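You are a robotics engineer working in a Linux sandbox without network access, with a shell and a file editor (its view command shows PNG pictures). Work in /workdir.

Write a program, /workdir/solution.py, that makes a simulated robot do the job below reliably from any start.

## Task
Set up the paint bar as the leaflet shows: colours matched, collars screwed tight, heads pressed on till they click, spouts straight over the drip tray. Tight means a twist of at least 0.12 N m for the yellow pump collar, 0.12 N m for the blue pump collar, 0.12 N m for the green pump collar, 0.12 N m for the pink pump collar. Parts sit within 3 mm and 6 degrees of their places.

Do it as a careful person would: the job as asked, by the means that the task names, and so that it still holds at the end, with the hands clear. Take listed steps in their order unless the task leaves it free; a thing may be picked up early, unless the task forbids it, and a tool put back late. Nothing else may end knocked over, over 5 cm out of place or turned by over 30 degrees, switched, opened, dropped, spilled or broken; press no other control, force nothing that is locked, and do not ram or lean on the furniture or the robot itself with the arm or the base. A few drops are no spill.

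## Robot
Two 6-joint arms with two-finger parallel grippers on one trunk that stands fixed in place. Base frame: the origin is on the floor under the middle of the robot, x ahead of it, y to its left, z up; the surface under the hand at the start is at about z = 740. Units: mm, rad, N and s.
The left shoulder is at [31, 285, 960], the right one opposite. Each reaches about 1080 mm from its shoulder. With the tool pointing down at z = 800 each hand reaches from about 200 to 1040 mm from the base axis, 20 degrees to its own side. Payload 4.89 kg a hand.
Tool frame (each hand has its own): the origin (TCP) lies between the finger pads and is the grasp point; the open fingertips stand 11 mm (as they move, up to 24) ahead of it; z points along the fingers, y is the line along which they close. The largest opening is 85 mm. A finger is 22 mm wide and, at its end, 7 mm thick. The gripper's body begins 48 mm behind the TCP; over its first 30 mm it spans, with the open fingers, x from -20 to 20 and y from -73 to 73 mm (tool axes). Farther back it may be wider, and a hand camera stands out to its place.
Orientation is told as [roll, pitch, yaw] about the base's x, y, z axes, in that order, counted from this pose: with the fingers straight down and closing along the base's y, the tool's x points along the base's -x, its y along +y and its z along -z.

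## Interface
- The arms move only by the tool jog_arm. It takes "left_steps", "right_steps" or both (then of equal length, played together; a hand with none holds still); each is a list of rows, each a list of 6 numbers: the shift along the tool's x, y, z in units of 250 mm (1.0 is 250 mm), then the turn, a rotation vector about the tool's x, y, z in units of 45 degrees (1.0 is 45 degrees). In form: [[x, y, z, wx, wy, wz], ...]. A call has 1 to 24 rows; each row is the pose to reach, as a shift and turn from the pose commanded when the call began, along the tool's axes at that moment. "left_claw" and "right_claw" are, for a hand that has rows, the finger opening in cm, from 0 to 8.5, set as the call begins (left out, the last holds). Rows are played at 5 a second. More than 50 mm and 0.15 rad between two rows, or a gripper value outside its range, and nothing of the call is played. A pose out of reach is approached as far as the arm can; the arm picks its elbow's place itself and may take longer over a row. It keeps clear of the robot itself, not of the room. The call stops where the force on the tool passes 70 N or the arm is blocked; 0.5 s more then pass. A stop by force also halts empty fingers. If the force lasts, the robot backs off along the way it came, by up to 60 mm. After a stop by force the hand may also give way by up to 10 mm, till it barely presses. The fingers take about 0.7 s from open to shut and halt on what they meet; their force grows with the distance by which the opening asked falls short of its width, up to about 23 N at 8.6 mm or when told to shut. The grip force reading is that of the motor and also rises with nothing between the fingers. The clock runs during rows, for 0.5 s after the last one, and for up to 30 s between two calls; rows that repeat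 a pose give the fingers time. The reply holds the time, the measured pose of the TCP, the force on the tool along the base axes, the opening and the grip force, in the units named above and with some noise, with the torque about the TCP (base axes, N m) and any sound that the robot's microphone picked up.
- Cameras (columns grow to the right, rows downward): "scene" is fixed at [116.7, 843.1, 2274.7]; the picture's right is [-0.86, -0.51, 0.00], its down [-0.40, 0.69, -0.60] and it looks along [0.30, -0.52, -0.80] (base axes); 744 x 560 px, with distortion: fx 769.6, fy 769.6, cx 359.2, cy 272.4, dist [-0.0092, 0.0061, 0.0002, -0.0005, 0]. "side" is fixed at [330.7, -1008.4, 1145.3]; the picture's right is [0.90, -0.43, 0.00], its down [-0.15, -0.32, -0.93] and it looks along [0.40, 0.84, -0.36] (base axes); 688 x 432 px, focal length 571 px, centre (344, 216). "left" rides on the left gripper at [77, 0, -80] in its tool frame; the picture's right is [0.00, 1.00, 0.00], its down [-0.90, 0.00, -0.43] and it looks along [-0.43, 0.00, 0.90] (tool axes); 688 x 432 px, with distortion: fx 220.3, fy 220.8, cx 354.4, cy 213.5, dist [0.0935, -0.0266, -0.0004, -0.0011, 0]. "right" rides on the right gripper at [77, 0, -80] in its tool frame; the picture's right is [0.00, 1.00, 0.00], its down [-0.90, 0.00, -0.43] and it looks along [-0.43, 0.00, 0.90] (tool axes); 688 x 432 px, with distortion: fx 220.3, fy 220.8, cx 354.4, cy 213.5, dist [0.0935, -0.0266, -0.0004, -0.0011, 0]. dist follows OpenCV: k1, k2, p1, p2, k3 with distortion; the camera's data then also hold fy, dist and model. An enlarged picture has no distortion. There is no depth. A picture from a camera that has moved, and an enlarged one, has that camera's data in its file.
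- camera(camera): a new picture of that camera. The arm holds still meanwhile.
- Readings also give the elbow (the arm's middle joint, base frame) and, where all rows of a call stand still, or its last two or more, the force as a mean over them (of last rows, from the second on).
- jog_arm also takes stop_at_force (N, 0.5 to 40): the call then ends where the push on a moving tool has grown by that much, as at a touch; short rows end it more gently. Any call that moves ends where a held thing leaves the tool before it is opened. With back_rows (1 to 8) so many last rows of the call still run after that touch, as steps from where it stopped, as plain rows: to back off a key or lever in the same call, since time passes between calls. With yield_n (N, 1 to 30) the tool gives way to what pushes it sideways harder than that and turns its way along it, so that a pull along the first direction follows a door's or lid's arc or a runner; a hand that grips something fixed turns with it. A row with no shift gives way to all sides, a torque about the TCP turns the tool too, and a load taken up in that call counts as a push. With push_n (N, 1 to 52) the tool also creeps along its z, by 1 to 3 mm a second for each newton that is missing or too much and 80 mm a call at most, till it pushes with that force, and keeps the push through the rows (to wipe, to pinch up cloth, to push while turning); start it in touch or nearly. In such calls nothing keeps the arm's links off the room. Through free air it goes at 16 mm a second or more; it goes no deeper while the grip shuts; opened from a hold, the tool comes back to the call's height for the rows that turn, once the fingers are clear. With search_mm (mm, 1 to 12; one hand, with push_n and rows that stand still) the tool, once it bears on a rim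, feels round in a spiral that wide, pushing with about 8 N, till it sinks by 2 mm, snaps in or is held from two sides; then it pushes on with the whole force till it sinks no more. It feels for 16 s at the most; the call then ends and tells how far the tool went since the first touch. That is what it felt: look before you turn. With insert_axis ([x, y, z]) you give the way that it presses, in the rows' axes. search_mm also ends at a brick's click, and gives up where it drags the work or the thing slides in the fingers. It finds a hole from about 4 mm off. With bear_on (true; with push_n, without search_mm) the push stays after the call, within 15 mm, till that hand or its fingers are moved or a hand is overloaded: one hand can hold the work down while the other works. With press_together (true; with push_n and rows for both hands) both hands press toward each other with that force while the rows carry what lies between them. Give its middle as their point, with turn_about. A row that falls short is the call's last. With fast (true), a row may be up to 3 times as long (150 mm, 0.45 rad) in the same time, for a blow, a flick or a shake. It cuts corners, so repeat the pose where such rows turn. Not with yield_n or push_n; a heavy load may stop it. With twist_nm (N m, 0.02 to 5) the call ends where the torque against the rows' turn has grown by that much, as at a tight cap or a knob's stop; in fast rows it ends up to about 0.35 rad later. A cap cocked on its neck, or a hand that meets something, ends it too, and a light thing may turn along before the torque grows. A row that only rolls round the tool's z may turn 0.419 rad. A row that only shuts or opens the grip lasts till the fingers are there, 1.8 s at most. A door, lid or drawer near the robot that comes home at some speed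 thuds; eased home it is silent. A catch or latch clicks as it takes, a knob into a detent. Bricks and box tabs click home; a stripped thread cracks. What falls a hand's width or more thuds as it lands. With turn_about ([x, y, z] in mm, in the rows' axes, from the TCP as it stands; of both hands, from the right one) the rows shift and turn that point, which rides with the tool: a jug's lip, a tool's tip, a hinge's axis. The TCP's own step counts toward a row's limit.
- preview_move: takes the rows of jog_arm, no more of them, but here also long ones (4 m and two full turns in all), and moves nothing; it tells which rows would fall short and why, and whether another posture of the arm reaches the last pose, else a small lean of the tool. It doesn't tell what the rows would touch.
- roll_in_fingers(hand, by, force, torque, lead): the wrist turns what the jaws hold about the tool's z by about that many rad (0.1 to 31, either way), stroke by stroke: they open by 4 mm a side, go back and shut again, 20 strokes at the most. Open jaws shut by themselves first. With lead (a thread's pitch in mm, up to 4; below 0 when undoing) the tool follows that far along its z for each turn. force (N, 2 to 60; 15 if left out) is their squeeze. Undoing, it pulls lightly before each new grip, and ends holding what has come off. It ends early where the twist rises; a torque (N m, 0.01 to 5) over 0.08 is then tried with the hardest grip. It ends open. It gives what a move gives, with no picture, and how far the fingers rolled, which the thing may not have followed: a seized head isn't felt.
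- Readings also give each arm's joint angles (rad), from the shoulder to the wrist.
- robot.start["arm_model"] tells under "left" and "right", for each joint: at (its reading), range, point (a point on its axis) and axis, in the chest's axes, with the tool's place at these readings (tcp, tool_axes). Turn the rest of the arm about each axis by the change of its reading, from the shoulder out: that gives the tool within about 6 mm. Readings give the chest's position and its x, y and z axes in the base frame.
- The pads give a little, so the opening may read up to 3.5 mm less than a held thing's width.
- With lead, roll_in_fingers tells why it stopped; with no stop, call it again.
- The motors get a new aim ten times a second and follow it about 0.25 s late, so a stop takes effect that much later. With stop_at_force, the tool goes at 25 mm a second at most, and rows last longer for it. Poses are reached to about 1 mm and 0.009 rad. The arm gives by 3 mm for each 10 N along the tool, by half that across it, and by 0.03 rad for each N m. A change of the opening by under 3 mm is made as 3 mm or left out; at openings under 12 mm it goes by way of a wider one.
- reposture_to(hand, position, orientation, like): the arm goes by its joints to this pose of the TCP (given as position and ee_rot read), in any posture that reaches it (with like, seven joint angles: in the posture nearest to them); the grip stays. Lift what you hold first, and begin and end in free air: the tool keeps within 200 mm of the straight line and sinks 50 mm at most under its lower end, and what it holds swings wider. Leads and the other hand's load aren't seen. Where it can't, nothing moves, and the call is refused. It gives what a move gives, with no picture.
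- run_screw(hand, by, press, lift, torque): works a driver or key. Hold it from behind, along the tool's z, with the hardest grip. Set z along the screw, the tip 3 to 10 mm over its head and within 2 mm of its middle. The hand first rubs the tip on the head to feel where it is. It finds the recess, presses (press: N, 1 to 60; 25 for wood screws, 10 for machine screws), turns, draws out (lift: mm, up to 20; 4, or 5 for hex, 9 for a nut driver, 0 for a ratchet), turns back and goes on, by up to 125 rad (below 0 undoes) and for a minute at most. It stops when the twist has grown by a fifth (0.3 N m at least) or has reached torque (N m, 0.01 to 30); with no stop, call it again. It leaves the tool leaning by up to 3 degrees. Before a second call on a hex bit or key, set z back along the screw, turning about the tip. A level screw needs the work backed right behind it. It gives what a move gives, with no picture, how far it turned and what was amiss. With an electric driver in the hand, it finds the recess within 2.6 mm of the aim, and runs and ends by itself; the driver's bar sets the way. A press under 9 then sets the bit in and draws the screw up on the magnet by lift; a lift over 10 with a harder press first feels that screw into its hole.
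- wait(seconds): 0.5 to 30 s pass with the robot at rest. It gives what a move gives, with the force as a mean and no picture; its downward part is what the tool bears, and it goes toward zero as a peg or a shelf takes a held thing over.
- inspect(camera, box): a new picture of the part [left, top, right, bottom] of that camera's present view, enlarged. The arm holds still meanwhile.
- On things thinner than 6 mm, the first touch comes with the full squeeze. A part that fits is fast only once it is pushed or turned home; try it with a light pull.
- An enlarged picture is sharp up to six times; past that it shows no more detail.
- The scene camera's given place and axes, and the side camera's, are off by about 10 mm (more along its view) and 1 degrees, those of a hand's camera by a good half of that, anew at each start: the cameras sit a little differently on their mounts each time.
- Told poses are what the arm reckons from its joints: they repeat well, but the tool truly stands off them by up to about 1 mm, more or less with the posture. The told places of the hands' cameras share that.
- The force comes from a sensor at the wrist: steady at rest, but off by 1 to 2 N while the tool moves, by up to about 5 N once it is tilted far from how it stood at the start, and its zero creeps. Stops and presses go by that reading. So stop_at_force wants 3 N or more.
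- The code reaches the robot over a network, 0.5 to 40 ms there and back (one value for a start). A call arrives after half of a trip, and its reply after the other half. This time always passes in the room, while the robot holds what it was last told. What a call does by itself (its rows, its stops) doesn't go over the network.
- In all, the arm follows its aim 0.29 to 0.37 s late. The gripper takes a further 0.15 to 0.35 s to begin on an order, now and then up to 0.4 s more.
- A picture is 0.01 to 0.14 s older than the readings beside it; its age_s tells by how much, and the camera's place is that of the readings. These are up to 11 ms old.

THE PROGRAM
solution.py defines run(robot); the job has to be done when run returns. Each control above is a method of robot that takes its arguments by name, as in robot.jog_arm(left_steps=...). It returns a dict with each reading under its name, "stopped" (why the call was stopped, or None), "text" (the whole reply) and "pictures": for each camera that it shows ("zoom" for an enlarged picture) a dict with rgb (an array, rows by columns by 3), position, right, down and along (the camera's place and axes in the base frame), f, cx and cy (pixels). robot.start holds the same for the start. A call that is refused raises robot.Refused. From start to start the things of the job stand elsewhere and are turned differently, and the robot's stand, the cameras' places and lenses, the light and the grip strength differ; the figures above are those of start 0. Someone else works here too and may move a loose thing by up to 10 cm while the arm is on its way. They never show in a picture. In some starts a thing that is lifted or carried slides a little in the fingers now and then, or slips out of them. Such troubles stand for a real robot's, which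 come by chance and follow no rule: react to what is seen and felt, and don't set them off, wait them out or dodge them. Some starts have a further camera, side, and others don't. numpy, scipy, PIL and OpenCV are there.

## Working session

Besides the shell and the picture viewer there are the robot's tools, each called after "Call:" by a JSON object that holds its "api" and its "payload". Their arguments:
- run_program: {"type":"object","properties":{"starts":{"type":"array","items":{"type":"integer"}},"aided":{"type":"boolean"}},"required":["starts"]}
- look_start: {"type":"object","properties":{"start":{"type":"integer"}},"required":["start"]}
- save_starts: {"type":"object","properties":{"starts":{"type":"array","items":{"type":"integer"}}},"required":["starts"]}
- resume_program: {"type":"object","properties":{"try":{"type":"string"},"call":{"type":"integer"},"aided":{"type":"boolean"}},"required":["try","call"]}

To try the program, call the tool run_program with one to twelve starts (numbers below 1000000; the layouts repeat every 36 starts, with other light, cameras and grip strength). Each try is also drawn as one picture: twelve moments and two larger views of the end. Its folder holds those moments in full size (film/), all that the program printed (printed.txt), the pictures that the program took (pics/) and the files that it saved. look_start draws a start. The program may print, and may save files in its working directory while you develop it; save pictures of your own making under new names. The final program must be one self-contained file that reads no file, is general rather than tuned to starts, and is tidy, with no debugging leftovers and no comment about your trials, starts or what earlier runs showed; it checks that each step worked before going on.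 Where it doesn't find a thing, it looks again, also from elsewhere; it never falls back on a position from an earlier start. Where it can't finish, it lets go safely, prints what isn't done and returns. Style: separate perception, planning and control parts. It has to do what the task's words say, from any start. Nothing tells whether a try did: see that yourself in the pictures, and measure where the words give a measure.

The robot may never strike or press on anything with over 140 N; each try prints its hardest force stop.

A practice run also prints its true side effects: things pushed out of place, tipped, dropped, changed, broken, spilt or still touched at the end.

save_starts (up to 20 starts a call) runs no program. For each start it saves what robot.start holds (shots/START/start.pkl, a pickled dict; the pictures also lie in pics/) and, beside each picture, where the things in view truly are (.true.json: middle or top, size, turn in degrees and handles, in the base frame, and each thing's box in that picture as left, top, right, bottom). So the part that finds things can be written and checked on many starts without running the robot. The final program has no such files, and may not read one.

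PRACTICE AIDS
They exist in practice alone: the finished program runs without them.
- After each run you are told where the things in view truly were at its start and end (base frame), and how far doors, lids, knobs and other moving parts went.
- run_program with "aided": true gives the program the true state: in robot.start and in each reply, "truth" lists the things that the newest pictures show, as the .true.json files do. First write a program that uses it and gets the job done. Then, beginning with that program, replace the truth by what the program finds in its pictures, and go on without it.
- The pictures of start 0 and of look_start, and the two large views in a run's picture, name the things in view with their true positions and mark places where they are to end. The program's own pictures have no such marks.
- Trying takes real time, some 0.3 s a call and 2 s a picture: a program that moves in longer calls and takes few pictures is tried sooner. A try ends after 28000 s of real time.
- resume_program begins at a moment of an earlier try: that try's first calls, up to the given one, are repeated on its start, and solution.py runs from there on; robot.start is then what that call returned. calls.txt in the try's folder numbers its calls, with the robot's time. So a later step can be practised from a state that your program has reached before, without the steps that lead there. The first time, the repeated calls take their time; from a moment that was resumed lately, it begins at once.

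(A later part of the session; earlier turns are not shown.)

```bash
cd /workdir && sed -n 260,350p src/20_perception.py; cat src/40_control.py
```

```text
    return Trace(points[seen], pixels[seen], normals[seen], depths[seen], looks[seen])


def find_edges(view, line, radius):
    """How far out along each normal the picture has an edge, in pixels, and what that edge is worth.

    An edge at which the expected look ends is worth 1, any other less, and no edge nothing."""
    reach = np.maximum(radius * view.f / line.depths, 1.5)
    steps = np.arange(-np.ceil(reach.max()) - 4, np.ceil(reach.max()) + 4.1, 0.5)
    spots = (line.pixels[:, None] + line.normals[:, None] * steps[:, None]).astype(np.float32)
    sideways = (line.normals[:, None, ::-1] * (1, -1)).astype(np.float32)
    profile = sum(cv2.remap(view.rgb, spots + k * sideways, None, cv2.INTER_LINEAR, None,
                            cv2.BORDER_REPLICATE).astype(np.float32) for k in (-1, 0, 1)) / 3
    slope = 2 * norm(gaussian_filter1d(profile, 1.6, axis=1, order=1), axis=2)
    shiny = line.looks == LOOKS.index("shiny")
    width = max(1.6, 1.4 * view.f / line.depths.mean())
    slope[shiny] = -2 * width ** 2 * gaussian_filter1d(profile[shiny].mean(2), width, axis=1, order=2)
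    alike = cv2.remap(view.looks, spots, None, cv2.INTER_NEAREST) == line.looks[:, None]
    inside = np.any([np.roll(alike, k, 1) for k in (2, 4, 6)], 0)
    outside = np.any([np.roll(~alike, -k, 1) for k in (2, 4, 6)], 0)
    worth = np.where((inside & outside) | (shiny | (line.looks == 0))[:, None], 1, 0.5 * (radius <= 3))
    worth *= (slope >= np.roll(slope, 1, 1)) & (slope > np.roll(slope, -1, 1)) & (slope > 2.5)
    worth *= np.abs(steps) <= reach[:, None]
    k = np.argmax(worth * np.sqrt(np.abs(slope)) * np.exp(-0.5 * (steps / reach[:, None]) ** 2), 1)
    rows = np.arange(len(k))
    before, peak, after = slope[rows, k - 1], slope[rows, k], slope[rows, k + 1]
    bend = np.minimum(before - 2 * peak + after, -1e-6)
    return steps[k] + np.clip(0.25 * (before - after) / bend, -0.5, 0.5), worth[rows, k]


def traces(bodies, views, scenery, with_rims):
    """Yields view, body and trace for each of the bodies that shows in each of the views."""
    names = [body.name for body in bodies]
    present = bodies + [other for other in scenery if other.name not in names]
    for view, body in product(views, bodies):
        line = trace(view, body, [other for other in present if other is not body], with_rims)
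        if len(line.points):
            yield view, body, line


# Spreads: how far a thing may be from where it is thought to be, as three shifts and three turns.
RESTING = (8, 8, 0.3, 0.002, 0.002, 0.15)
LYING = (5, 5, 1, 0.1, 0.1, 0.1)
UNSETTLED = (6, 6, 3, 0.15, 0.15, 0.15)
UNMOVED = (0.6, 0.6, 0.3, 0.002, 0.002, 0.004)
JUST_PUT = (2, 2, 3, 0.04, 0.04, 0.1)
PUT_LEVEL = (2, 2, 3, 0.01, 0.01, 0.02)
SWIVELLED = (0.8, 0.8, 0.8, 0.01, 0.01, 0.2)
GRIPPED = (1.5, 0.6, 1.5, 0.01, 0.02, 0.01)
SLIPPED = (4, 0.8, 4, 0.015, 0.15, 0.015)
MOUNTING = (4, 4, 7, 0.012, 0.012, 0.012)
ROLLED = (4, 0.8, 4, 0.08, 0.15, 0.08)
EDGE_SCATTER = 0.8
# A spout is hard to see against a bottle of its own colour, so it is tried in several directions.
SWIVELS = turn("z", [0, -6, 6, -12, 12, -19, 19])
# Search radii of the rounds of a fit.
COARSE, NEAR, FINE = (5, 3, 2, 1.2), (2, 1.2, 0.7), (5, 3, 1.6, 0.9, 0.6)


def fit(bodies, spread, views, scenery, radii=COARSE, axes=EYE, camera=None):
    """Moves the bodies as one, and the camera's mounting if one is given, till outlines lie on edges."""
    prior = bodies[0].pose
    stiffness = np.zeros((12, 12))
    stiffness[:6, :6] = np.kron(np.eye(2), axes[:3, :3].T) / np.array(spread)[:, None]
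    stiffness[6:, 6:] = np.diag(1 / np.array(MOUNTING))
    for radius in radii:
        matches = []
        for view, body, line in traces(bodies, views, scenery, radius <= 3):
            offsets, worth = find_edges(view, line, radius)
            trust = worth * min(1, np.sqrt(60 / max(worth.sum(), 1)))
            trust = trust / np.maximum(EDGE_SCATTER * view.f / line.depths, 1)
            matches.append((view, body, line, line.pixels + line.normals * offsets[:, None], trust))
        for _ in range(4):
            centre = bodies[0].pose[:3, 3]
            strayed = np.r_[centre - prior[:3, 3], twist_of(bodies[0].pose @ inv(prior))[3:],
                            twist_of(camera.correction if camera else EYE)]
            rows, errors = [stiffness], [stiffness @ strayed]
            for view, body, line, targets, trust in matches:
                world, eye = carry(body.pose, line.points), view.pose
                pixels, depths = view.project(world)
                error = ((pixels - targets) * line.normals).sum(1)
                slope = np.c_[line.normals * view.f, -((pixels - view.matrix[:2, 2]) * line.normals).sum(1)]
                slope /= depths[:, None]
                pull = slope @ eye[:3, :3].T
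                mounting = -np.c_[slope, np.cross(carry(inv(eye), world), slope)] * (view.camera is camera)
                weight = trust / np.hypot(1, error / np.maximum(0.3 * radius * view.f / depths, 0.5))
                rows.append(np.c_[pull, np.cross(world - centre, pull), mounting] * weight[:, None])
                errors.append(error * weight)
            rows, errors = np.concatenate(rows), np.concatenate(errors)
            move, rotvec, *remount = -np.linalg.solve(rows.T @ rows, rows.T @ errors).reshape(4, 3)
            for body in bodies:


# ======================================================================================
# Control: one hand's moves, grip, senses and camera
# ======================================================================================

ROW_UNITS = np.repeat([250.0, np.pi / 4], 3)
ROWS_PER_CALL = 20


class Hand:
    """Plays tool poses as rows, and keeps the pose last commanded and the last readings."""

    def __init__(self, robot, name):
        self.robot, self.name, self.reply = robot, name, robot.start
        self.arm = Arm(name, robot.start)
        self.camera = Camera(robot.start["pictures"][name])
        self.aim = self.tool
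        self.clicked = False

    def reading(self, key):
        return np.array(self.reply[f"{self.name}_{key}"], float)

    @property
    def tool(self):
        turned = Rotation.from_euler("xyz", self.reading("ee_rot"))
        return frame(self.reading("position"), turned.as_rotvec()) @ DOWNWARD

    @property
    def gap(self):
        return float(np.clip(self.reading("finger_gap"), 0, 85))

    @property
    def downward(self):
        """The way down, in the tool's axes."""
        return (-self.aim[2, :3]).tolist()

    def send(self, rows, gap=None, **guards):
        """One call of rows in mm and rad; tells whether it ran to its end.

        Rows count from the commanded pose, which is never told: it is tracked here, and drawn
        toward the measured pose, which scatters round it."""
        if gap is not None:
            guards[f"{self.name}_claw"] = float(np.clip(gap, 0, 85)) / 10
        try:
            self.reply = self.robot.jog_arm(**{f"{self.name}_steps": (rows / ROW_UNITS).tolist()}, **guards)
        except self.robot.Refused as refusal:
            raise Trouble(f"a move was refused: {refusal}") from refusal
        self.clicked |= any(line.startswith("heard") and ("snap" in line or "click" in line)
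                            for line in self.reply["text"].splitlines())
        self.aim = self.aim @ frame(rows[-1, :3], rows[-1, 3:])
        astray = twist_of(inv(self.aim) @ self.tool)
        lost = self.reply["stopped"] or "push_n" in guards or norm(astray[:3]) > 3 or norm(astray[3:]) > 0.03
        self.aim = self.tool if lost else self.aim @ frame(astray[:3] / 2, astray[3:] / 3)
        return not self.reply["stopped"]

    def play(self, tools, gap=None, **guards):
        """Goes through the tool poses; tells whether nothing stopped the hand."""
        for first in range(0, len(tools), ROWS_PER_CALL):
            batch = tools[first:first + ROWS_PER_CALL]
            if not self.send(np.array([twist_of(inv(self.aim) @ tool) for tool in batch]), gap, **guards):
                return False
            if not guards and 5 < norm(self.tool[:3, 3] - batch[-1][:3, 3]) < 25:
                self.send(twist_of(inv(self.aim) @ batch[-1]) * np.array([[0.5], [1]]))
            if not guards and norm(self.tool[:3, 3] - batch[-1][:3, 3]) > 12:
                raise Trouble(f"the {self.name} hand fell short")
        return True

    def go(self, tool, step=25.0, **guards):
        """A short straight move."""
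        way = twist_of(inv(self.aim) @ tool)
        count = int(max(norm(way[:3]) / step, norm(way[3:]) / 0.1)) + 1
        shares = np.arange(1, count + 1)[:, None] / count
        return self.play(self.aim @ frame(way[:3] * shares, way[3:] * shares), **guards)

    def lower(self, distance, force, step=4.0):
        """Goes straight down; tells whether something stopped the hand with this force."""
        return not self.go(shift(z=-distance) @ self.aim, step, stop_at_force=force)

    def feel_in(self, force, radius):
        """Feels round for the way down while bearing on a rim."""
        self.send(np.zeros((3, 6)), push_n=force, search_mm=radius, insert_axis=self.downward)

    def sweep(self, centre, degrees, step, lead=0.0, **guards):
        """Turns about the vertical through centre, rising by lead for each anticlockwise turn."""
        angles = np.linspace(0, degrees, min(int(abs(degrees) / step) + 2, 25))[1:]
        tools = frame(centre) @ shift(z=lead * angles / 360) @ turn("z", angles) @ frame(-centre) @ self.aim
        return self.send(np.c_[(inv(self.aim) @ tools)[:, :3, 3], np.outer(np.radians(angles), self.aim[2, :3])],
                         **guards)

    def twist_about(self, centre):
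        """The torque on the tool about the vertical through centre, in N m."""
        lever = (self.tool[:3, 3] - centre) / 1000
        return self.reading("ft_torque")[2] + np.cross(lever, self.reading("ft_force"))[2]

    def grip(self, gap):
        self.send(np.zeros((1, 6)), gap)
        for _ in range(2):
            if gap > 0 and abs(self.gap - gap) > 3.5:
                self.send(np.zeros((2, 6)))

    def holds(self, grasp):
        return max(grasp.width - 4.5, 1.5) < self.gap < grasp.width + 3

    def look(self, points=None):
        """A new view: the whole picture, or the part with these points enlarged."""
        if points is None:
            picture = self.robot.camera(camera=self.name)["pictures"][self.name]
        else:
            box = self.camera.box_round(self.tool, points)
            picture = self.robot.inspect(camera=self.name, box=box)["pictures"]["zoom"]
        return View(self.camera, picture, self.tool, self.gap)

    def first_view(self):
        return View(self.camera, self.robot.start["pictures"][self.name], self.tool, self.gap)
```

```bash
cd /workdir && cat src/30_planning.py
```

```text
# ======================================================================================
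# Planning: reach, clearance, grasps and paths
# ======================================================================================

class Arm:
    """Kinematics of one arm in its elbow-up posture, with the sizes of the robot's own model."""

    ROLL_LIMIT = 2.9
    LINK_RADIUS = 66.0
    TRUNK_RADIUS = 250.0
    OVERLAP = 270.0

    def __init__(self, name, start):
        model = start["arm_model"][name]
        chest = np.array(start["chest position"], float)
        points, tcp = np.array(model["point"]) + chest, np.array(model["tcp"]) + chest
        across = np.array(model["axis"][1])
        in_plane = points - np.outer(points @ across, across)
        self.name, self.side, self.base = name, 1 if name == "left" else -1, points[0]
        self.upper, self.fore = norm(in_plane[3] - in_plane[1]), norm(in_plane[4] - in_plane[3])
        self.wrist = norm(np.cross(tcp - points[5], model["axis"][6]))
        self.length = abs((tcp - points[5]) @ model["axis"][6])
        self.offset = (points[5] - self.base) @ across

    def axes(self, position, pointing):
        """Wrist centre, the normal of the arm's plane, and the tool's -x and y at zero roll."""
        centre = position - self.length * pointing
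        out = centre[..., :2] - self.base[:2]
        azimuth = np.arctan2(out[..., 1], out[..., 0]) - np.arcsin(
            np.clip(self.offset / np.maximum(norm(out, axis=-1), 1), -1, 1))
        across = np.stack([-np.sin(azimuth), np.cos(azimuth), 0 * azimuth], -1)
        forward = unit(np.cross(pointing, across))
        return centre, across, forward, np.cross(forward, pointing)

    def roll(self, tools):
        _, _, forward, sideways = self.axes(tools[..., :3, 3], tools[..., :3, 2])
        x = -tools[..., :3, 0]
        return np.arctan2((x * sideways).sum(-1), (x * forward).sum(-1))

    def tool(self, position, pointing, roll):
        """The tool pose with this TCP, z axis and last joint angle."""
        _, _, forward, sideways = self.axes(position, pointing)
        x = -np.cos(roll)[..., None] * forward - np.sin(roll)[..., None] * sideways
        tools = frame(position)
        tools[..., :3, :3] = np.stack([x, np.cross(pointing, x), pointing], -1)
        return tools

    def spare(self, tools):
        """Reach left over at these tool poses; below zero they cannot be reached."""
        pointing = tools[..., :3, 2]
        centre, across, forward, _ = self.axes(tools[..., :3, 3], pointing)
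        span = centre - self.wrist * forward - self.offset * across - self.base
        spare = np.min([self.upper + self.fore - 6 - norm(span, axis=-1),
                        (span * np.cross(across, UP)).sum(-1) - 200,
                        norm(centre[..., :2], axis=-1) - self.TRUNK_RADIUS], 0)
        fits = (np.abs(self.roll(tools)) < self.ROLL_LIMIT) & (np.abs((pointing * across).sum(-1)) < 0.9)
        fits &= np.minimum(self.side * centre[..., 1], self.side * tools[..., 1, 3]) > -self.OVERLAP
        return np.where(fits, spare, -100.0)

    def links(self, tools):
        """Centres of balls that cover the wrist and the forearm."""
        pointing = tools[..., :3, 2]
        centre, across, forward, _ = self.axes(tools[..., :3, 3], pointing)
        first = centre - self.wrist * forward
        motor = first - self.offset * across
        span = motor - self.base
        distance = norm(span, axis=-1, keepdims=True)
        ahead = (self.upper ** 2 - self.fore ** 2 + distance ** 2) / (2 * distance)
        elbow = self.base + span / distance * ahead + unit(np.cross(span, across)) * np.sqrt(
            np.maximum(self.upper ** 2 - ahead ** 2, 0))
        balls = [centre + 55 * pointing, centre, (centre + first) / 2, first, (first + motor) / 2]
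        return np.stack(balls + [motor + (elbow - motor) * t for t in np.linspace(0, 0.8, 6)], -2)

    def between(self, first, last, step=45.0, turn_step=0.135):
        """Tool poses from first (left out) to last: a straight line, with an even wrist roll."""
        rolls = self.roll(np.array([first, last]))
        count = int(max(norm(last[:3, 3] - first[:3, 3]) / step, abs(rolls[1] - rolls[0]) / turn_step))
        while True:
            t = np.r_[0, np.arange(count + 1) + 0.5, count + 1][:, None] / (count + 1)
            tools = self.tool(first[:3, 3] * (1 - t) + last[:3, 3] * t,
                              unit(first[:3, 2] * (1 - t) + last[:3, 2] * t),
                              rolls[0] * (1 - t[:, 0]) + rolls[1] * t[:, 0])
            steps = Rotation.from_matrix((inv(tools[:-1]) @ tools[1:])[:, :3, :3]).magnitude()
            if steps.max() < turn_step or count > 200:
                return tools[1:]
            count += 1 + count // 8

    def within_reach(self, tool, spare=15.0):
        """This tool pose, drawn toward the shoulder as far as needed."""
        inward = unit(np.r_[self.base[:2] - tool[:2, 3], 0])
        options = frame(np.arange(0, 400, 10)[:, None] * inward) @ tool
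        return options[np.argmax(self.spare(options) > spare)]


def tool_at(position, yaw=0.0, tilt=0.0):
    """Tool pose with the fingers down, leaned forward by tilt and then turned by yaw (degrees)."""
    return frame(position) @ turn("z", yaw) @ turn("y", -tilt) @ DOWNWARD


def clearance(arm, tools, gap, bodies, load=None, cap=10.0):
    """At each tool pose, the room between arm and bodies, and between arm and table.

    A load is a set of points in the tool frame; it counts as part of the arm."""
    skin = gripper(round(gap)).skin
    points = carry(tools, skin if load is None else np.r_[skin, load])
    balls, radius = arm.links(tools), arm.LINK_RADIUS
    return (np.minimum(distances(points, bodies, cap), distances(balls, bodies, cap + radius) - radius),
            np.minimum(points[..., 2].min(-1), balls[..., 2].min(-1) - radius - 12) - TABLE)


def crowding(arm, tools, gap, bodies):
    """Cost of taking the gripper through these poses; infinite where it would not get through."""
    if arm.spare(tools).min() < 0:
        return np.inf
    room, height = (values.min() for values in clearance(arm, tools, gap, bodies))
    return np.inf if min(room, height) < 0.8 else max(8 - room, 0) ** 2 / 8 + max(2.5 - height, 0)


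def plan_route(arm, start, goal, gap, bodies, load=None):
    """Rows of tool poses from start to goal that pass well over the things on the table."""
    ends = np.array([start, goal])
    rooms, heights = clearance(arm, ends, gap, bodies, load, 22)
    slack = min(arm.spare(ends).min() - 1, 0)
    if min(arm.spare(goal), rooms[1], heights[1]) < -4:
        raise Trouble(f"the {arm.name} hand cannot stand where it is wanted")

    def leeway(values):
        return np.minimum(values, 0.65 * np.minimum(values, 60)) - 1

    def passable(stops):
        legs = list(zip(stops[:-1], stops[1:]))
        tools = np.concatenate([arm.between(first, last, 22, 0.135) for first, last in legs])
        if arm.spare(tools).min() < slack:
            return False
        away = norm(tools[:, None, :3, 3] - ends[:, :3, 3], axis=-1)
        aside = norm(tools[:, None, :2, 3] - ends[:, :2, 3], axis=-1)
        room, height = clearance(arm, tools, gap, bodies, load, 22)
        return ((room >= np.minimum((leeway(rooms) + 0.12 * away).min(1), 20)).all()
                and (height >= np.minimum((leeway(heights) + 0.5 * aside).min(1), 110)).all())

    def options():
        yield []
        lowest = ends[:, 2, 3] - heights
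        for height in (125, 165, 210, 280):
            raised = [arm.within_reach(shift(z=max(low + height - end[2, 3], 0)) @ end, 3)
                      for end, low in zip(ends, lowest)]
            yield raised[1:]
            yield raised[:1]
            yield raised
        chance = np.random.default_rng(0)
        for _ in range(150):
            stops = []
            for end in ends:
                position = end[:3, 3] + chance.uniform((-200, -120, 20), (40, 120, 280))
                pointing = unit(end[:3, 2] - UP * chance.uniform(0, 2))
                stops.append(arm.within_reach(arm.tool(position, pointing, arm.roll(end)), 3))
            yield stops

    for stops in options():
        stops = [start] + [stop for stop in stops if norm(stop - ends, axis=(1, 2)).min() > 5] + [goal]
        if passable(stops):
            return np.concatenate([arm.between(first, last) for first, last in zip(stops[:-1], stops[1:])])
    raise Trouble(f"no free way for the {arm.name} hand")


# The tool's pose in the thing's frame, the width between the pads, the opening on the way in,
# how much worse than the best grasp it is, and whether the thing can be fitted with it.
Grasp = namedtuple("Grasp", "tool width opening cost fitting")


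def pinches(point, yaws, leans, back, width, cost=0.0, fitting=True, axes=EYE, margins=(20, 9)):
    """Grasps round a point, with the TCP this far short of it, from many directions."""
    return [Grasp(frame(point) @ turn("z", yaw) @ axes @ turn("y", -lean) @ DOWNWARD @ shift(z=-back),
                  width, width + margin, cost + 2.0 * rank, fitting)
            for yaw, lean, (rank, margin) in product(yaws, leans, enumerate(margins))]


def both_ways(*angles):
    return sorted({sign * angle for angle in angles for sign in (1, -1)})


def end_to_end(rolls, height, depth, cost):
    """Grasps of a head between its back and its nozzle, which lies this deep between the pads."""
    return [Grasp(shift(23, 0, height) @ turn("x", roll) @ turn("z", yaw) @ DOWNWARD
                  @ shift(z=depth - tip_ahead(71)), 71, 82, cost, False)
            for roll, yaw in product(rolls, (90, 270))]


@lru_cache(maxsize=None)
def grasps_of(kind):
    round_about, sideways = range(0, 360, 15), (turn("x", 90), turn("x", -90))
    if kind == "bottle":
        faces, leans = (0, 90, 180, 270), both_ways(0, 12, 24, 36, 48, 60)
        return (pinches((0, 0, 66), faces, leans, 8, 46)
                + pinches((0, 0, 52), faces, both_ways(48, 60, 90, 120), 10, 46, 2)
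                + pinches((0, 0, 68), faces, leans, 24, 46, 4, False)
                + pinches((0, 0, 97.5), round_about, both_ways(44, 52), 18, 24, 8, False, margins=(18,)))
    if kind == "pump":
        leans = both_ways(0, 15, 25, 35, 45, 55, 65, 75, 90, 105, 120, 135)
        return (pinches((0, 0, 0), round_about, leans, 14, 33, margins=(17, 8))
                + pinches((0, 0, 22), round_about, leans, 17, 9, 3, False, margins=(14,))
                + [grasp for z in (-36, -66) for grasp in
                   pinches((0, 0, z), round_about, leans[:7] + leans[-7:], 18, 5.6, 3 - z / 40, False, margins=(14,))]
                + [grasp for axes in sideways for grasp in
                   pinches((0, 0, 0), round_about, (0,), 32.5, 20, 4, False, axes, (12,))])
    if kind == "head":
        return ([grasp for lean, skew in product(both_ways(0, 15, 30, 45, 60), (0, -22, 22)) for grasp in
                 pinches((0, 0, 10 + abs(lean) / 7), (skew, 180 + skew), (lean,), 16.5, 24, abs(skew) / 15,
                         margins=(18, 9))]
                + [grasp for lean in both_ways(120, 135, 155, 180) for grasp in
                   pinches((0, 0, abs(lean) / 7 - 15), (0, 180), (lean,), 16.5, 24, 1, False, margins=(18, 9))]
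                + [grasp for roll, yaw in product(range(0, 360, 15), (0, 180)) for grasp in
                   pinches((36, 0, 14.4), (0,), both_ways(0, 30, 45), 18, 7, 6, False,
                           turn("x", roll) @ turn("z", yaw), (12,))]
                + [grasp for axes, yaw in product(sideways, (0, 180)) for grasp in
                   pinches((26, 0, 14.6), (0,), both_ways(0, 9), 20.5, 7, 6, False, axes @ turn("z", yaw), (12,))]
                + [grasp for roll, yaw, x in product(range(0, 360, 30), (0, 180), (26, 42)) for grasp in
                   pinches((x, 0, 14.4), (0,), both_ways(0, 15), 22.3, 7, 10, False,
                           turn("x", roll) @ turn("z", yaw), (8,))]
                + [grasp for axes, (back, cost) in product(sideways, ((17, 3), (29, 12))) for grasp in
                   pinches((0, 0, 10.25), range(0, 360, 10), (0,), back, 20.5, cost, False, axes, (14,))]
                + end_to_end(both_ways(0, 12, 22, 32), 12, 5.5, 5)
                + end_to_end(both_ways(125, 135, 145), 8, 3.5, 2))
    if kind == "holder":
        return [grasp for y, lean in product((0, -30, 30), both_ways(0, 15, 30)) for grasp in
                pinches((0, y, 76), (90, 270), (lean,), 6, 48, abs(y) / 20 + abs(lean) / 10)]
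    return [grasp for x, y, lean in product((-21.5, 21.5), (0, -25, 25), both_ways(0, 15, 30)) for grasp in
            pinches((x, y, 20 + abs(lean) / 7), (90, 270), (lean,), 13, 2.5, abs(y) / 12, margins=(22, 13))]


SPOUT_PINCHES = pinches((38, 0, 14.3), (0, 180), both_ways(0, 15, 30, 45), 18, 7, margins=(36, 20))
STANDOFF, STEEPEST, HIGHEST_DROP = 60.0, 62.0, 7.0
BACKING = shift(z=-np.array([0, 12, 25, 40, STANDOFF]))

# Who carries, with which grasp, along which shifts away from the pick-up, and to which pose.
Transfer = namedtuple("Transfer", "arm grasp exit goal cost")
# Poses that a thing may end at, the straight way down to them, and the bodies that it may touch.
Target = namedtuple("Target", "poses rise partners fitting")


def plan_pick(arm, body, grasp, others):
    """Cost of this grasp, and the shifts that take the thing out into the open."""
    tool = body.pose @ grasp.tool
    cost = crowding(arm, tool @ BACKING, grasp.opening, others)
    if cost < np.inf:
        cost = max(cost, crowding(arm, tool[None], grasp.width, others))
    if cost == np.inf or distances(carry(tool @ BACKING, gripper(round(grasp.opening)).skin), [body], 2).min() < 0.8:
        return np.inf, None
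    skin = carry(body.pose, body.shape.skin)
    touch = min(distances(skin[None], others, 2)[0] - 1, 0)
    back, axis = -tool[:3, 2], body.pose[:3, 2]
    inward = unit(np.r_[arm.base[:2] - tool[:2, 3], 0])
    level = [way for way in (back * (1, 1, 0), axis * (1, 1, 0), -axis * (1, 1, 0)) if norm(way) > 0.3]
    ways = [UP * 45, UP * 100, unit(UP + inward) * 60, back * 70, unit(back + UP) * 70, axis * 100]
    ways += [unit(way) * length + UP * 8 for length in (70, 130) for way in level]
    for rank, way in enumerate(ways):
        steps = UP * 4 + np.linspace(0, 1, 2 + int(norm(way) // 12))[:, None] * way
        above = steps[-1] + UP * np.arange(0, 100, 15)[:, None]
        if way[2] > 0 and distances(skin + steps[:, None], others, 2).min() > touch \
                and distances(skin + above[:, None], others, 6).min() > 5:
            crowded = crowding(arm, frame(steps) @ tool, grasp.width, others)
            if crowded < np.inf:
                return max(cost, crowded) + 0.3 * rank, frame(steps)
    return np.inf, None


def release_gap(grasp):
    return min(grasp.opening, grasp.width + (12 if grasp.width > 15 else 8))


def plan_transfer(body, target, arms, scenery, active=None, grasps=None):
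    """The best way to carry body to the target with one grasp, or None."""
    others = [other for other in scenery if other.name != body.name]
    grasps = [grasp for grasp in grasps or grasps_of(body.kind) if (grasp.fitting or not target.fitting)
              and body.pose[2, :3] @ grasp.tool[:3, 2] < -0.45]
    if not grasps or not len(target.poses):
        return None
    holds = np.array([grasp.tool for grasp in grasps])
    picks, places = body.pose @ holds, target.poses[None] @ holds[:, None]
    leans = [angle_between(tools[..., :3, 2], -UP) for tools in (picks, places)]
    base = (np.array([grasp.cost for grasp in grasps]) + (leans[0] / 40) ** 2)[:, None]
    if target.fitting:
        base = base + np.where(leans[1] > STEEPEST, np.inf, leans[1] / 12) + 0.7 * (1 + places[..., 0, 0])
    else:
        tilts = angle_between(target.poses[:, :3, 2], UP)
        base = base + np.where(leans[1] > 80, np.inf, (leans[1] / 40) ** 2) + (tilts - tilts.min()) / 10
    for tried in body.tried_grasps:
        base = base + 5 * (norm((picks - tried) * (40, 40, 40, 1), axis=(1, 2)) < 25)[:, None]
    queue = []
    for arm in arms:
        spare = np.minimum(np.minimum(arm.spare(picks), arm.spare(picks @ BACKING[-1]))[:, None],
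                           np.minimum(arm.spare(places), arm.spare(shift(z=target.rise) @ places)))
        rolls = arm.roll(picks)[:, None], arm.roll(places)
        costs = base + np.where(spare < (5 if target.fitting else 0), np.inf, np.maximum(25 - spare, 0) / 6)
        costs += 0.15 * np.abs(rolls[0] - rolls[1]) + 3 * np.maximum(np.maximum(*map(np.abs, rolls)) - 2.6, 0)
        costs += 1.5 * (arm is not active)
        queue += [(row.min(), i, arm, row) for i, row in enumerate(costs) if row.min() < np.inf]
    best = Transfer(None, None, None, None, np.inf)
    for least, i, arm, row in sorted(queue, key=lambda entry: entry[0]):
        if least >= best.cost:
            break
        gap = release_gap(grasps[i])
        drops = np.maximum(TABLE + 1.5 - carry(places[i], gripper(round(gap)).skin)[..., 2].min(1), 0)
        row = np.where(drops > HIGHEST_DROP, np.inf, row + drops / 2)
        pick_cost, way_out = plan_pick(arm, body, grasps[i], others) if row.min() < best.cost else (np.inf, None)
        for k in np.argsort(row)[:12]:
            if pick_cost + row[k] >= best.cost:
                break
            place = shift(z=drops[k]) @ places[i, k]
            leaving = np.r_[shift(z=np.linspace(0, target.rise, 4)) @ place, place @ BACKING[1:]]
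            cost = pick_cost + row[k] + 0.5 * crowding(arm, leaving, gap, others)
            if cost < best.cost:
                best = Transfer(arm, grasps[i], way_out, target.poses[k], cost)
    return best if best.arm else None


def in_the_way(body, target, scenery):
    """The bodies that lie where this one has to go."""
    skin = carry(shift(z=np.linspace(0, target.rise, 4)) @ target.poses[0], body.shape.skin)
    return [other for other in scenery if other.name != body.name and other not in target.partners
            and distances(skin, [other], 2).min() < 1]


def beside(body, others):
    """Those of the others that lie so near to body that the fingers may not fit between."""
    skin = carry(body.pose, body.shape.skin)[None]
    return [other for other in others if other is not body and distances(skin, [other], 30)[0] < 25]


def grounded(kind, poses):
    """These poses, raised or lowered till the thing's lowest point is at zero."""
    return shift(z=-carry(poses, SHAPES[kind].skin)[..., 2].min(-1)) @ poses


# How a thing is laid down, in stages from the way it should lie to the way that is farthest from it.
# A stage has groups of poses; let go in any pose of a group, the thing comes to rest in the first.
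RESTS = {
    "tray": [[EYE[None]]],
    "pump": [[grounded("pump", turn("y", 90) @ SYMMETRIES["pump"])]],
    "bottle": [[EYE[None]], [np.array(FALLEN["bottle"])]],
    "head": [[grounded("head", turn("x", [0, 25, -25, 30, -30, 35, -35]))],
             [np.r_[[stance], grounded("head", turn("x", side * np.array([90, 100])))]
              for stance, side in zip(FALLEN["head"], (1, -1))],
             [FALLEN["head"][2][None]]],
}


def free_spots(body, scenery):
    """Places on the table with room for body and hand, best first: near the stand, far from the edge."""
    stand = next(other for other in scenery if other.kind == "stand")
    spots = block(np.arange(400, stand.pose[0, 3] + 30, 20), np.arange(-460, 461, 20), (TABLE + 10,))
    room = distances(spots[:, None], scenery, 200) - (150 if body.kind == "tray" else 60)
    worth = np.minimum(room, 50) - 0.12 * np.abs(spots[:, 1] - stand.pose[1, 3])
    worth -= 0.05 * np.abs(spots[:, 0] - 620) + 0.25 * np.maximum(520 - spots[:, 0], 0)
    chosen = []
    for spot in spots[np.argsort(-worth)][room[np.argsort(-worth)] > 0] - UP * 10:
        if all(norm(spot - other) > 110 for other in chosen):
            chosen.append(spot)
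    return chosen[:4]


def rests_at(body, spot, stage):
    """The groups of this stage, at twelve headings each, with the body's middle on the spot."""
    return np.concatenate([frame(spot) @ turn("z", np.arange(0, 360, 30))[:, None]
                           @ frame(-carry(rests[0], body.shape.box).mean(0) * (1, 1, 0)) @ rests
                           for rests in stage])


def plan_laying(arm, body, grasp, held, scenery):
    """A pose on the table at which the hand can put down what it holds.

    Where the hand has no room to bring it to a rest, the body is let go at a slant or just above."""
    others, gap = [other for other in scenery if other.name != body.name], release_gap(grasp)
    for spot in free_spots(body, scenery):
        rests = np.concatenate([rests_at(body, spot, stage).reshape(-1, 4, 4) for stage in RESTS[body.kind]])
        pointing = (rests @ inv(held))[:, :3, 2]
        leans = angle_between(pointing, -UP)
        slants = np.maximum(leans - np.array([[70], [60], [44], [20]]), 0)
        easing = frame(spot, unit(np.cross(pointing, -UP)) * np.radians(slants)[..., None]) @ frame(-spot)
        tools = shift(z=TABLE) @ grounded(body.kind, (easing @ rests).reshape(-1, 4, 4)) @ inv(held)
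        drops = np.maximum(1.5 - clearance(arm, tools, gap, [])[1], 0)
        tools = shift(z=drops) @ tools
        costs = (leans + 2 * angle_between(rests[:, :3, 2], UP) + 5 * slants).ravel()
        order = np.argsort(costs + 8 * drops + 3 * np.abs(arm.roll(tools)))
        for tool in tools[order][arm.spare(tools[order]) > 0][:150]:
            if crowding(arm, np.r_[shift(z=[0, 50]) @ tool, tool @ BACKING], gap, others) < 3:
                return tool @ held
    raise Trouble(f"there is no place to put the {body.name} down")


def plan_via(body, stops, target, arms, scenery, active):
    """A transfer to one of these rests, from which body can go on to the target if one is given."""
    others = [other for other in scenery if other.name != body.name]
    rated = []
    for rests in stops:
        if distances(carry(rests[:1], body.shape.skin), others, 30)[0] > 20:
            onward = target and plan_transfer(body.at(rests[0]), target, arms, scenery)
            rated += [(onward.cost if onward else 0.0, rests)] * bool(onward or not target)
    for margin in (4, np.inf) if rated else ():
        poses = np.concatenate([rests for cost, rests in rated if cost < min(entry[0] for entry in rated) + margin])
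        if plan := plan_transfer(body, Target(poses, 40, (), False), arms, scenery, active):
            return plan
    return None


def plan_relay(body, target, arms, scenery, active=None):
    """A transfer to a free spot from which body can go on to the target, if one is given.

    A fallen body that cannot be righted at once is laid so that it can be next."""
    spots = free_spots(body, scenery)
    fallen = round(angle_between(body.pose[:3, 2], UP) / 90)
    for stage in RESTS[body.kind][:fallen + 1] if spots else ():
        stops = [rests_at(body, spot, stage) for spot in spots]
        for rests in stops:
            if plan := plan_via(body, rests, target, arms, scenery, active):
                return plan
        target = Target(np.reshape(stops[:2], (-1, 4, 4)), 40, (), False)
    return None


def plan_slide(holder, goal, arms, scenery):
    """A transfer that slides the holder over the table to the goal, or None."""
    others = [other for other in scenery if other.name != holder.name]
    way = twist_of(inv(holder.pose) @ goal)
    shares = np.linspace(0, 1, 3 + int(max(norm(way[:3]) / 10, norm(way[3:]) / 0.08)))[:, None]
    poses = holder.pose @ frame(way[:3] * shares, way[3:] * shares)
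    room = distances(carry(poses, holder.shape.skin), others, 8)
    if room.min() < min(room[0], room[-1] + 20) - 1:
        return None
    best = Transfer(None, None, None, None, np.inf)
    for arm, grasp in product(arms, grasps_of(holder.kind)):
        tools = np.r_[poses[0] @ grasp.tool @ BACKING[::-1], poses @ grasp.tool, goal @ grasp.tool @ BACKING]
        if grasp.cost < best.cost and np.abs(np.diff(arm.roll(tools))).max() < 1:
            cost = grasp.cost + crowding(arm, tools, grasp.opening, others)
            if cost < best.cost:
                best = Transfer(arm, grasp, shift(z=3) @ poses @ inv(holder.pose), goal, cost)
    return best if best.arm else None


def plan_freeing(part, holder, arms, scenery):
    """A slide of the holder after which a part that lies on it or by it can be taken, or None."""
    others = [other for other in scenery if other.name not in (part.name, holder.name)]
    gap = distances(carry(part.pose, part.shape.skin)[None], [holder], 150)[0]
    riding = gap < 3 and distances(part.pose[None, :3, 3] * (1, 1, 0) + UP * (TABLE + 4), [holder], 1)[0] < 0
    moves = product((0, -70, -140), both_ways(0, 70), both_ways(0, 45, 90)) if gap < 150 else ()
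    for x, y, angle in sorted(moves, key=lambda move: norm(move * np.array([1, 1, 1.3])))[1:]:
        goal = shift(x, y) @ holder.pose @ turn("z", angle)
        after = part.at(goal @ inv(holder.pose) @ part.pose) if riding else part
        slide = plan_slide(holder, goal, arms, others + [part] * (not riding))
        relay = slide and plan_relay(after, None, arms, others + [holder.at(goal)])
        if relay and relay.cost < 12:
            return slide
    return None


# Tool poses for one clockwise stroke round an upright axis, and how far apart they are.
Stroke = namedtuple("Stroke", "arm grip start span")


def plan_stroke(pump, arms, scenery, active=None):
    """The hand, grip and wrist sweep with which to turn an upright pump's collar."""
    others = [other for other in scenery if other.name != pump.name]
    angles, best = np.arange(0, 720, 5), (np.inf, None)
    for arm, lean in product(arms, both_ways(0, 10, 20, 30)):
        grip = turn("y", -lean) @ DOWNWARD @ shift(z=-16 - abs(lean) / 6)
        tools = frame(pump.pose[:3, 3]) @ turn("z", angles) @ grip
        spare = np.min([arm.spare(shift(z=z) @ tools) for z in (-8, 10)], 0)
        fine = (spare > 6) & (arm.spare(shift(z=25) @ tools @ shift(z=-20)) > -5 * abs(lean))
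        if fine.any():
            fine[fine] = clearance(arm, shift(z=-7) @ tools[fine], 44, [o for o in others if o.colour != pump.colour])[0] > 3
        edges = np.flatnonzero(np.diff(np.r_[0, fine, 0])).reshape(-1, 2)
        for first, last in edges:
            span = min(angles[last - 1] - angles[first], 190 if lean else 340)
            cost = abs(lean) / 5 + 900 / max(span, 1) + 1.5 * (arm is not active) + max(20 - spare[first:last].min(), 0) / 10
            if span >= 40 and cost < best[0]:
                best = (cost, Stroke(arm, grip, angles[last - 1], span))
    return best[1]


def plan_press(head, arms, scenery, active=None):
    """An arm, and a tool pose at which its shut fingertips touch the middle of the head's top."""
    others = [other for other in scenery if other.colour != head.colour]
    options = []
    for arm, yaw, lean in product(arms, range(0, 360, 30), (0, 15, 30, 45)):
        tip = shift(-11 * np.sign(lean), 0, -tip_ahead(0))
        tool = tool_at(carry(head.pose, UP * HEAD_HEIGHT)[0], yaw, lean) @ tip
        cost = crowding(arm, shift(z=np.array([-10, 0, 25])) @ tool, 0, others)
        options.append((cost + lean / 10 + abs(arm.roll(tool)) / 3 + 1.5 * (arm is not active), arm, tool))
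    cost, arm, tool = min(options, key=lambda entry: entry[0])
    if cost == np.inf:
        raise Trouble(f"no hand can press on the {head.name}")
    return arm, tool


def overhead(arm, body):
    """Tool poses from which the hand's camera sees both ends of a long body alike, best first."""
    yaw = np.degrees(np.arctan2(body.pose[1, 0], body.pose[0, 0]))
    tools = [arm.within_reach(tool_at((*body.pose[:2, 3], TABLE + 200), yaw + half) @ shift(-25))
             for half in (0, 180)]
    return sorted(tools, key=lambda tool: abs(arm.roll(tool)))


def parking(arm):
    """Where a hand waits while the other works; it sees its half of the table from there."""
    return tool_at((470, arm.side * 490, TABLE + 350), 0, 10)


def survey_poses(arm, stand):
    """Tool poses that show the stand from several sides, and this arm's half of the table."""
    x, y, s = stand.pose[0, 3], stand.pose[1, 3], arm.side
    return [arm.within_reach(tool_at((ahead, aside, TABLE + height), yaw, tilt))
            for ahead, aside, height, yaw, tilt in (
                (x - 60, s * 430, 250, 0, 16), (x + 130, s * 470, 260, -s * 120, -8),
                (x + 10, y + s * 60, 280, -s * 90, 0), (x - 110, y + s * 40, 300, 0, 0),
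                (x + 70, y + s * 230, 270, s * 70, 0))]


def poses_round(arm, point):
    """Tool poses from which the hand's camera looks at a point from different sides."""
    return [arm.within_reach(tool_at(point, yaw, tilt) @ shift(-30, 0, -240))
            for yaw, tilt in ((0, 15), (-arm.side * 80, 15), (arm.side * 80, 15), (0, 40), (-arm.side * 140, 10))]
```

```bash
cd /workdir && sed -n 1,330p src/50_job.py
```

```text
# ======================================================================================
# The job
# ======================================================================================

# Heights above its place at which a part first meets what takes it, at which the hand may let it
# go, and at which the hand looks at both; and the force with which it is pushed home.
Fitting = namedtuple("Fitting", "meeting entered overview push")
FITTINGS = {"bottle": Fitting(36 - POCKET_FLOOR, 4.0, 70, 9),
            "pump": Fitting(179 - COLLAR_SEAT, 26.0, 104, 9),
            "tray": Fitting(16 - RECESS_FLOOR, 1.9, 38, 9),
            "head": Fitting(STEM_TOP - HEAD_SEAT, 6.5, 36, 13.5)}
TIGHT, TIGHTENING = 0.15, 0.2
PATIENCE = 7.0

# What the working hand holds: the body, the grasp, and the body's pose in the tool frame.
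Load = namedtuple("Load", "body grasp held")


class Moved(Trouble):
    """Things are not where the plan had them; the hand is empty and clear."""


class Lost(Trouble):
    """A thing is nowhere to be seen."""


class Job:
    def __init__(self, robot):
        self.hands = [Hand(robot, name) for name in ("left", "right")]
        self.arms = [hand.arm for hand in self.hands]
        self.scene = Scene()
        self.hand = None
        self.load = None
        self.missing = set()
        self.fastened = set()
        self.straightened = set()
        self.effort = dict.fromkeys(self.scene.parts + [self.scene.holder], 0.0)
        self.holder_home = None

    # ---- getting about -----------------------------------------------------------------

    @property
    def active(self):
        return self.hand and self.hand.arm

    def use(self, arm):
        """Makes this arm the working one, with the other parked."""
        if self.active not in (None, arm):
            self.park()
        self.hand = self.hands[self.arms.index(arm)]
        return self.hand

    def park(self):
        if self.hand:
            self.travel(parking(self.hand.arm), 85)
        self.hand = None

    def travel(self, tool, gap=None):
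        """Takes the working hand, with what it holds, over the things to a tool pose."""
        hand, body = self.hand, self.load and self.load.body
        cargo = body and carry(self.load.held, body.shape.skin)
        if body and body.kind == "bottle":
            cargo = np.r_[cargo, cargo - 25 * tool[2, :3]]
        route = plan_route(hand.arm, hand.aim, tool, max(gap or 0, hand.gap), self.scene.others(body), cargo)
        if not hand.play(route, gap):
            raise Trouble(f"the {hand.name} hand was stopped on its way: {hand.reply['stopped']}")
        if body:
            body.pose = hand.tool @ self.load.held

    def back_off(self, distance=STANDOFF):
        """Draws the open hand away from what it stands at."""
        hand, shares = self.hand, np.linspace(0.1, 1, 5)[:, None]
        back = -hand.aim[:3, 2]
        inward = unit(np.r_[hand.arm.base[:2] - hand.aim[:2, 3], 0])
        ways = [frame(shares * distance * way) @ hand.aim
                for way in (back, unit(back + UP), UP, unit(back + 0.3 * inward))]
        rooms = [clearance(hand.arm, way, hand.gap, self.scene.known, cap=4)[0].min()
                 + min(hand.arm.spare(way).min(), 0) for way in ways]
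        hand.go(hand.arm.within_reach(ways[int(np.argmax(np.round(rooms)))][-1], -2))

    # ---- finding things ----------------------------------------------------------------

    def views_from(self, arm, tools, points=None):
        """Yields a view from each of these tool poses that the hand can get to."""
        self.use(arm)
        for tool in tools:
            if arm.spare(tool) > 0 and np.min(clearance(arm, tool[None], 85, self.scene.known, cap=30)) > 20:
                self.travel(tool, 85)
                yield self.hand.look(points)

    def survey(self):
        """Finds the stand, learns both cameras' mountings on it, and finds everything else."""
        scene, views = self.scene, [hand.first_view() for hand in self.hands]
        for hand in self.hands:
            hand.play(hand.arm.between(hand.aim, parking(hand.arm)))
            views.append(hand.look())
        middle = [tool_at((x, 0, TABLE + 360), 0, 12) for x in (500, 620, 400)]
        more = self.views_from(self.arms[0], middle)
        while not (poses := search(scene.stand, views, [], shift(760, 0, TABLE), (320, 320), STANCES["stand"][0])):
            views.append(next(more, None))
            if views[-1] is None:
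                raise Lost("the stand is not to be seen")
        scene.stand.pose = poses[0]
        scene.room.pose = frame(poses[0][:3, 3])
        for hand in reversed(self.hands):
            views += self.views_from(hand.arm, survey_poses(hand.arm, scene.stand))
            if calibrate(hand.camera, scene.stand, views) < SURE["stand"]:
                raise Trouble(f"the {hand.name} camera's views of the stand do not agree")
        scene.read_labels(views)
        for body in [scene.leaflet, scene.holder] + scene.parts:
            if not scene.locate(body, views) and body in scene.parts:
                self.missing.add(body)

    def look_for(self, body):
        """Looks for a body: first round where it was, then all over the table."""
        scene, views = self.scene, []
        last = scene.holder.pose if body.pose is None else body.pose
        rounds = [(arm, survey_poses(arm, scene.stand) + [parking(arm)]) for arm in self.arms]
        if last is not None:
            arm = max(self.arms, key=lambda arm: arm.side * last[1, 3] + 150 * (arm is self.active))
            rounds = [(arm, poses_round(arm, last[:3, 3]))] + rounds[::arm.side]
        for arm, tools in rounds:
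            for view in self.views_from(arm, tools):
                views.append(view)
                scene.follow_moves(view, body)
                if len(views) > 1 and scene.locate(body, views):
                    self.missing.discard(body)
                    if body in scene.parts:
                        scene.note_seating(body)
                    return
        raise Lost(f"the {body.name} is not to be seen")

    def look_over(self, tray):
        """A view that shows the whole tray from above."""
        views = self.views_from(self.active, overhead(self.active, tray), carry(tray.pose, 1.25 * TRAY.box))
        return next(views, None) or self.hand.look()

    def find_again(self, body, view):
        """Checks in this view that things lie where the plan has them."""
        scene, planned = self.scene, body.pose
        if not scene.follow(body, view):
            self.missing.add(body)
            raise Moved(f"the {body.name} is gone")
        if scene.follow_moves(view, body) or mismatch(body, planned, body.pose) > 7:
            raise Moved(f"something has moved at the {body.name}")

    def check_stand(self, view):
        """Notes where the stand now is, with all that is seated in it."""
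        if not (self.scene.confirm(self.scene.stand, view) or self.scene.follow(self.scene.stand, self.hand.look())):
            self.missing.add(self.scene.stand)
            raise Trouble("the stand is not where it was")

    # ---- picking up and putting down ---------------------------------------------------

    def approach(self, body, grasp):
        """Brings the open hand before a body, and makes sure that it lies as planned."""
        if body.kind == "tray":
            self.find_again(body, self.look_over(body))
        overseen = body.pose
        self.travel(body.pose @ grasp.tool @ BACKING[-1], grasp.opening)
        if body in self.scene.seated:
            self.check_stand(self.hand.look())
        else:
            self.find_again(body, self.hand.look())
        if body.kind == "tray":
            body.pose = overseen

    def take(self, body, plan):
        """Shuts the fingers on a body."""
        grasp, hand = plan.grasp, self.use(plan.arm)
        body.tried_grasps.append(body.pose @ grasp.tool)
        self.approach(body, grasp)
        tool = body.pose @ grasp.tool
        hand.go(tool @ shift(z=-40))
        if not hand.go(tool, 5, stop_at_force=6) and norm(hand.tool[:3, 3] - tool[:3, 3]) > 3:
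            raise Trouble(f"the fingers met something at the {body.name}")
        hand.grip(0)
        hand.clicked = False
        if not hand.holds(grasp):
            raise Trouble(f"the fingers missed the {body.name}")
        along_pads = twist_of(inv(hand.tool) @ tool) * (1, 0, 1, 0, 1, 0)
        self.load = Load(body, grasp, frame(along_pads[:3], along_pads[3:]) @ inv(grasp.tool))

    def pick(self, body, plan):
        self.take(body, plan)
        self.fastened.discard(body)
        self.straightened.discard(body)
        if not self.hand.play(plan.exit @ self.hand.aim):
            raise Trouble(f"the {body.name} did not come along")
        body.pose = self.hand.tool @ self.load.held
        self.check_grip()

    def let_go(self):
        (body, grasp, held), self.load = self.load, None
        self.scene.put(body, self.hand.tool @ held)
        self.hand.grip(release_gap(grasp))
        self.back_off()

    def check_grip(self):
        if not self.hand.holds(self.load.grasp):
            raise Trouble(f"the {self.load.body.name} has slipped out")

    def check_load(self, points):
        """Looks at the held body and these points, and notes how it sits in the fingers; gives the view.

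        What is pinched at a thin part is mostly hidden by the fingers, and is taken to sit as it did."""
        body, grasp, held = self.load
        self.check_grip()
        view = self.hand.look(np.r_[carry(self.hand.tool @ held, body.shape.box), points])
        if grasp.width > 15:
            self.load = self.load._replace(held=self.scene.in_hand(body, view, held))
        body.pose = view.tool @ self.load.held
        return view

    def lay_down(self, pose):
        """Puts the held body down at this pose."""
        hand = self.hand
        self.travel(hand.arm.within_reach(shift(z=50) @ pose @ inv(self.load.held), 0))
        self.check_load(carry(pose, self.load.body.shape.box))
        tool = shift(z=20) @ pose @ inv(self.load.held)
        if crowding(hand.arm, tool[None], hand.gap, self.scene.others(self.load.body)) < np.inf:
            hand.go(tool)
        self.set_down()

    def relay(self, body, plan, brushed=()):
        """Carries a body to a spot where it is easier to take; the fingers may shift the brushed ones."""
        self.missing.update(brushed)
        self.pick(body, plan)
        self.lay_down(plan.goal)
        if body.kind == "head":
            self.missing.add(body)

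    def slide_holder(self, plan):
        self.pick(self.scene.holder, plan)
        self.set_down()
        self.scene.follow(self.scene.holder, self.hand.look())

    def free(self, part, plan):
        """Slides the holder aside for a part that cannot be taken as it lies."""
        if self.holder_home is None:
            self.holder_home = self.scene.holder.pose
        self.slide_holder(plan)
        self.missing.add(part)

    def return_holder(self):
        """Slides the holder back, if it was taken from its place."""
        scene, holder = self.scene, self.scene.holder
        while self.holder_home is not None and self.effort[holder] < PATIENCE:
            if holder in self.missing:
                self.attempt(holder, partial(self.look_for, holder))
            elif mismatch(holder, holder.pose, self.holder_home) < 12:
                self.holder_home = None
            elif plan := plan_slide(holder, self.holder_home, self.arms, scene.known):
                self.attempt(holder, partial(self.slide_holder, plan))
            else:
                return

    # ---- clearing up after trouble -----------------------------------------------------

    def put_aside(self):
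        """Lifts the held body clear and lays it on a free spot."""
        hand, (body, grasp, held) = self.hand, self.load
        rise = self.scene.nearest_place(body)[2, 3] + FITTINGS[body.kind].overview - (hand.tool @ held)[2, 3]
        if norm((hand.tool @ held - self.scene.nearest_place(body))[:2, 3]) < 30 and rise > 0:
            hand.go(hand.arm.within_reach(shift(z=rise) @ hand.aim, -2))
        self.lay_down(plan_laying(hand.arm, body, grasp, held, self.scene.known))

    def set_down(self):
        """Lowers the held body onto whatever is under it, and lets go."""
        hand = self.hand
        drop = carry(hand.aim @ self.load.held, self.load.body.shape.skin)[:, 2].min() - TABLE
        height = clearance(hand.arm, hand.aim[None], release_gap(self.load.grasp), [])[1][0]
        hand.lower(max(min(drop + 12, height - 0.5), 1), 3.5)
        self.let_go()

    def withdraw(self):
        """Opens the empty hand and draws it back; what has slipped out is taken to lie below."""
        gap = max(self.hand.gap + 12, 25)
        if self.load:
            (body, grasp, held), self.load = self.load, None
            gap = max(gap, release_gap(grasp))
            pose = self.hand.tool @ held
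            body.pose = shift(z=TABLE - carry(pose, body.shape.box)[:, 2].min()) @ pose
        self.hand.grip(gap)
        self.back_off()

    def recover(self, body):
        """After trouble: empties the hand safely and draws it back; the body has to be found anew."""
        self.missing.add(body)
        for step in (self.put_aside, self.set_down, self.withdraw) if self.hand else ():
            holding = self.load and self.hand.holds(self.load.grasp)
            try:
                if holding and (self.load.body is self.scene.holder or self.is_in(body)):
                    return self.let_go()
                if holding or step == self.withdraw:
                    return step()
            except Trouble as trouble:
                print(trouble)

    # ---- putting parts in their places -------------------------------------------------

    def target(self, part):
        scene, height = self.scene, THREAD_START - COLLAR_SEAT if part.kind == "pump" else 0
        rise = FITTINGS[part.kind].overview - height
        return Target(shift(z=height) @ scene.places(part), rise, (scene.stand, scene.base_of(part)), True)

    def height_of(self, part):
        """How far the held part is above its place."""
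        return (self.hand.tool @ self.load.held)[2, 3] - self.scene.nearest_place(part)[2, 3]

    def is_in(self, part):
        """Whether the held part has gone so far into what takes it that it is to stay."""
        offset = (self.hand.tool @ self.load.held - self.scene.nearest_place(part))[:3, 3]
        return norm(offset[:2]) < 10 and (offset[2] <= FITTINGS[part.kind].entered
                                          or part.kind == "head" and self.hand.clicked)

    def gauge(self, tray):
        """Rests the held tray on the stand's front lip, which levels it and tells how low it hangs."""
        scene, hand, held = self.scene, self.hand, self.load.held
        on_lip = frame(UP * FITTINGS["tray"].meeting - 10 * scene.stand.pose[:3, 0]) @ scene.nearest_place(tray)
        hand.go(shift(z=18) @ on_lip @ inv(held))
        if not hand.lower(26, 4.5, 2.5):
            raise Trouble("the tray is not felt on the stand")
        sag = (hand.tool @ held - on_lip)[2, 3]
        self.load = self.load._replace(held=inv(hand.tool) @ shift(z=-sag) @ hand.tool @ held)
        hand.go(shift(z=8) @ scene.nearest_place(tray) @ shift(z=FITTINGS["tray"].meeting) @ inv(self.load.held))

    def shuffle(self, tray):
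```

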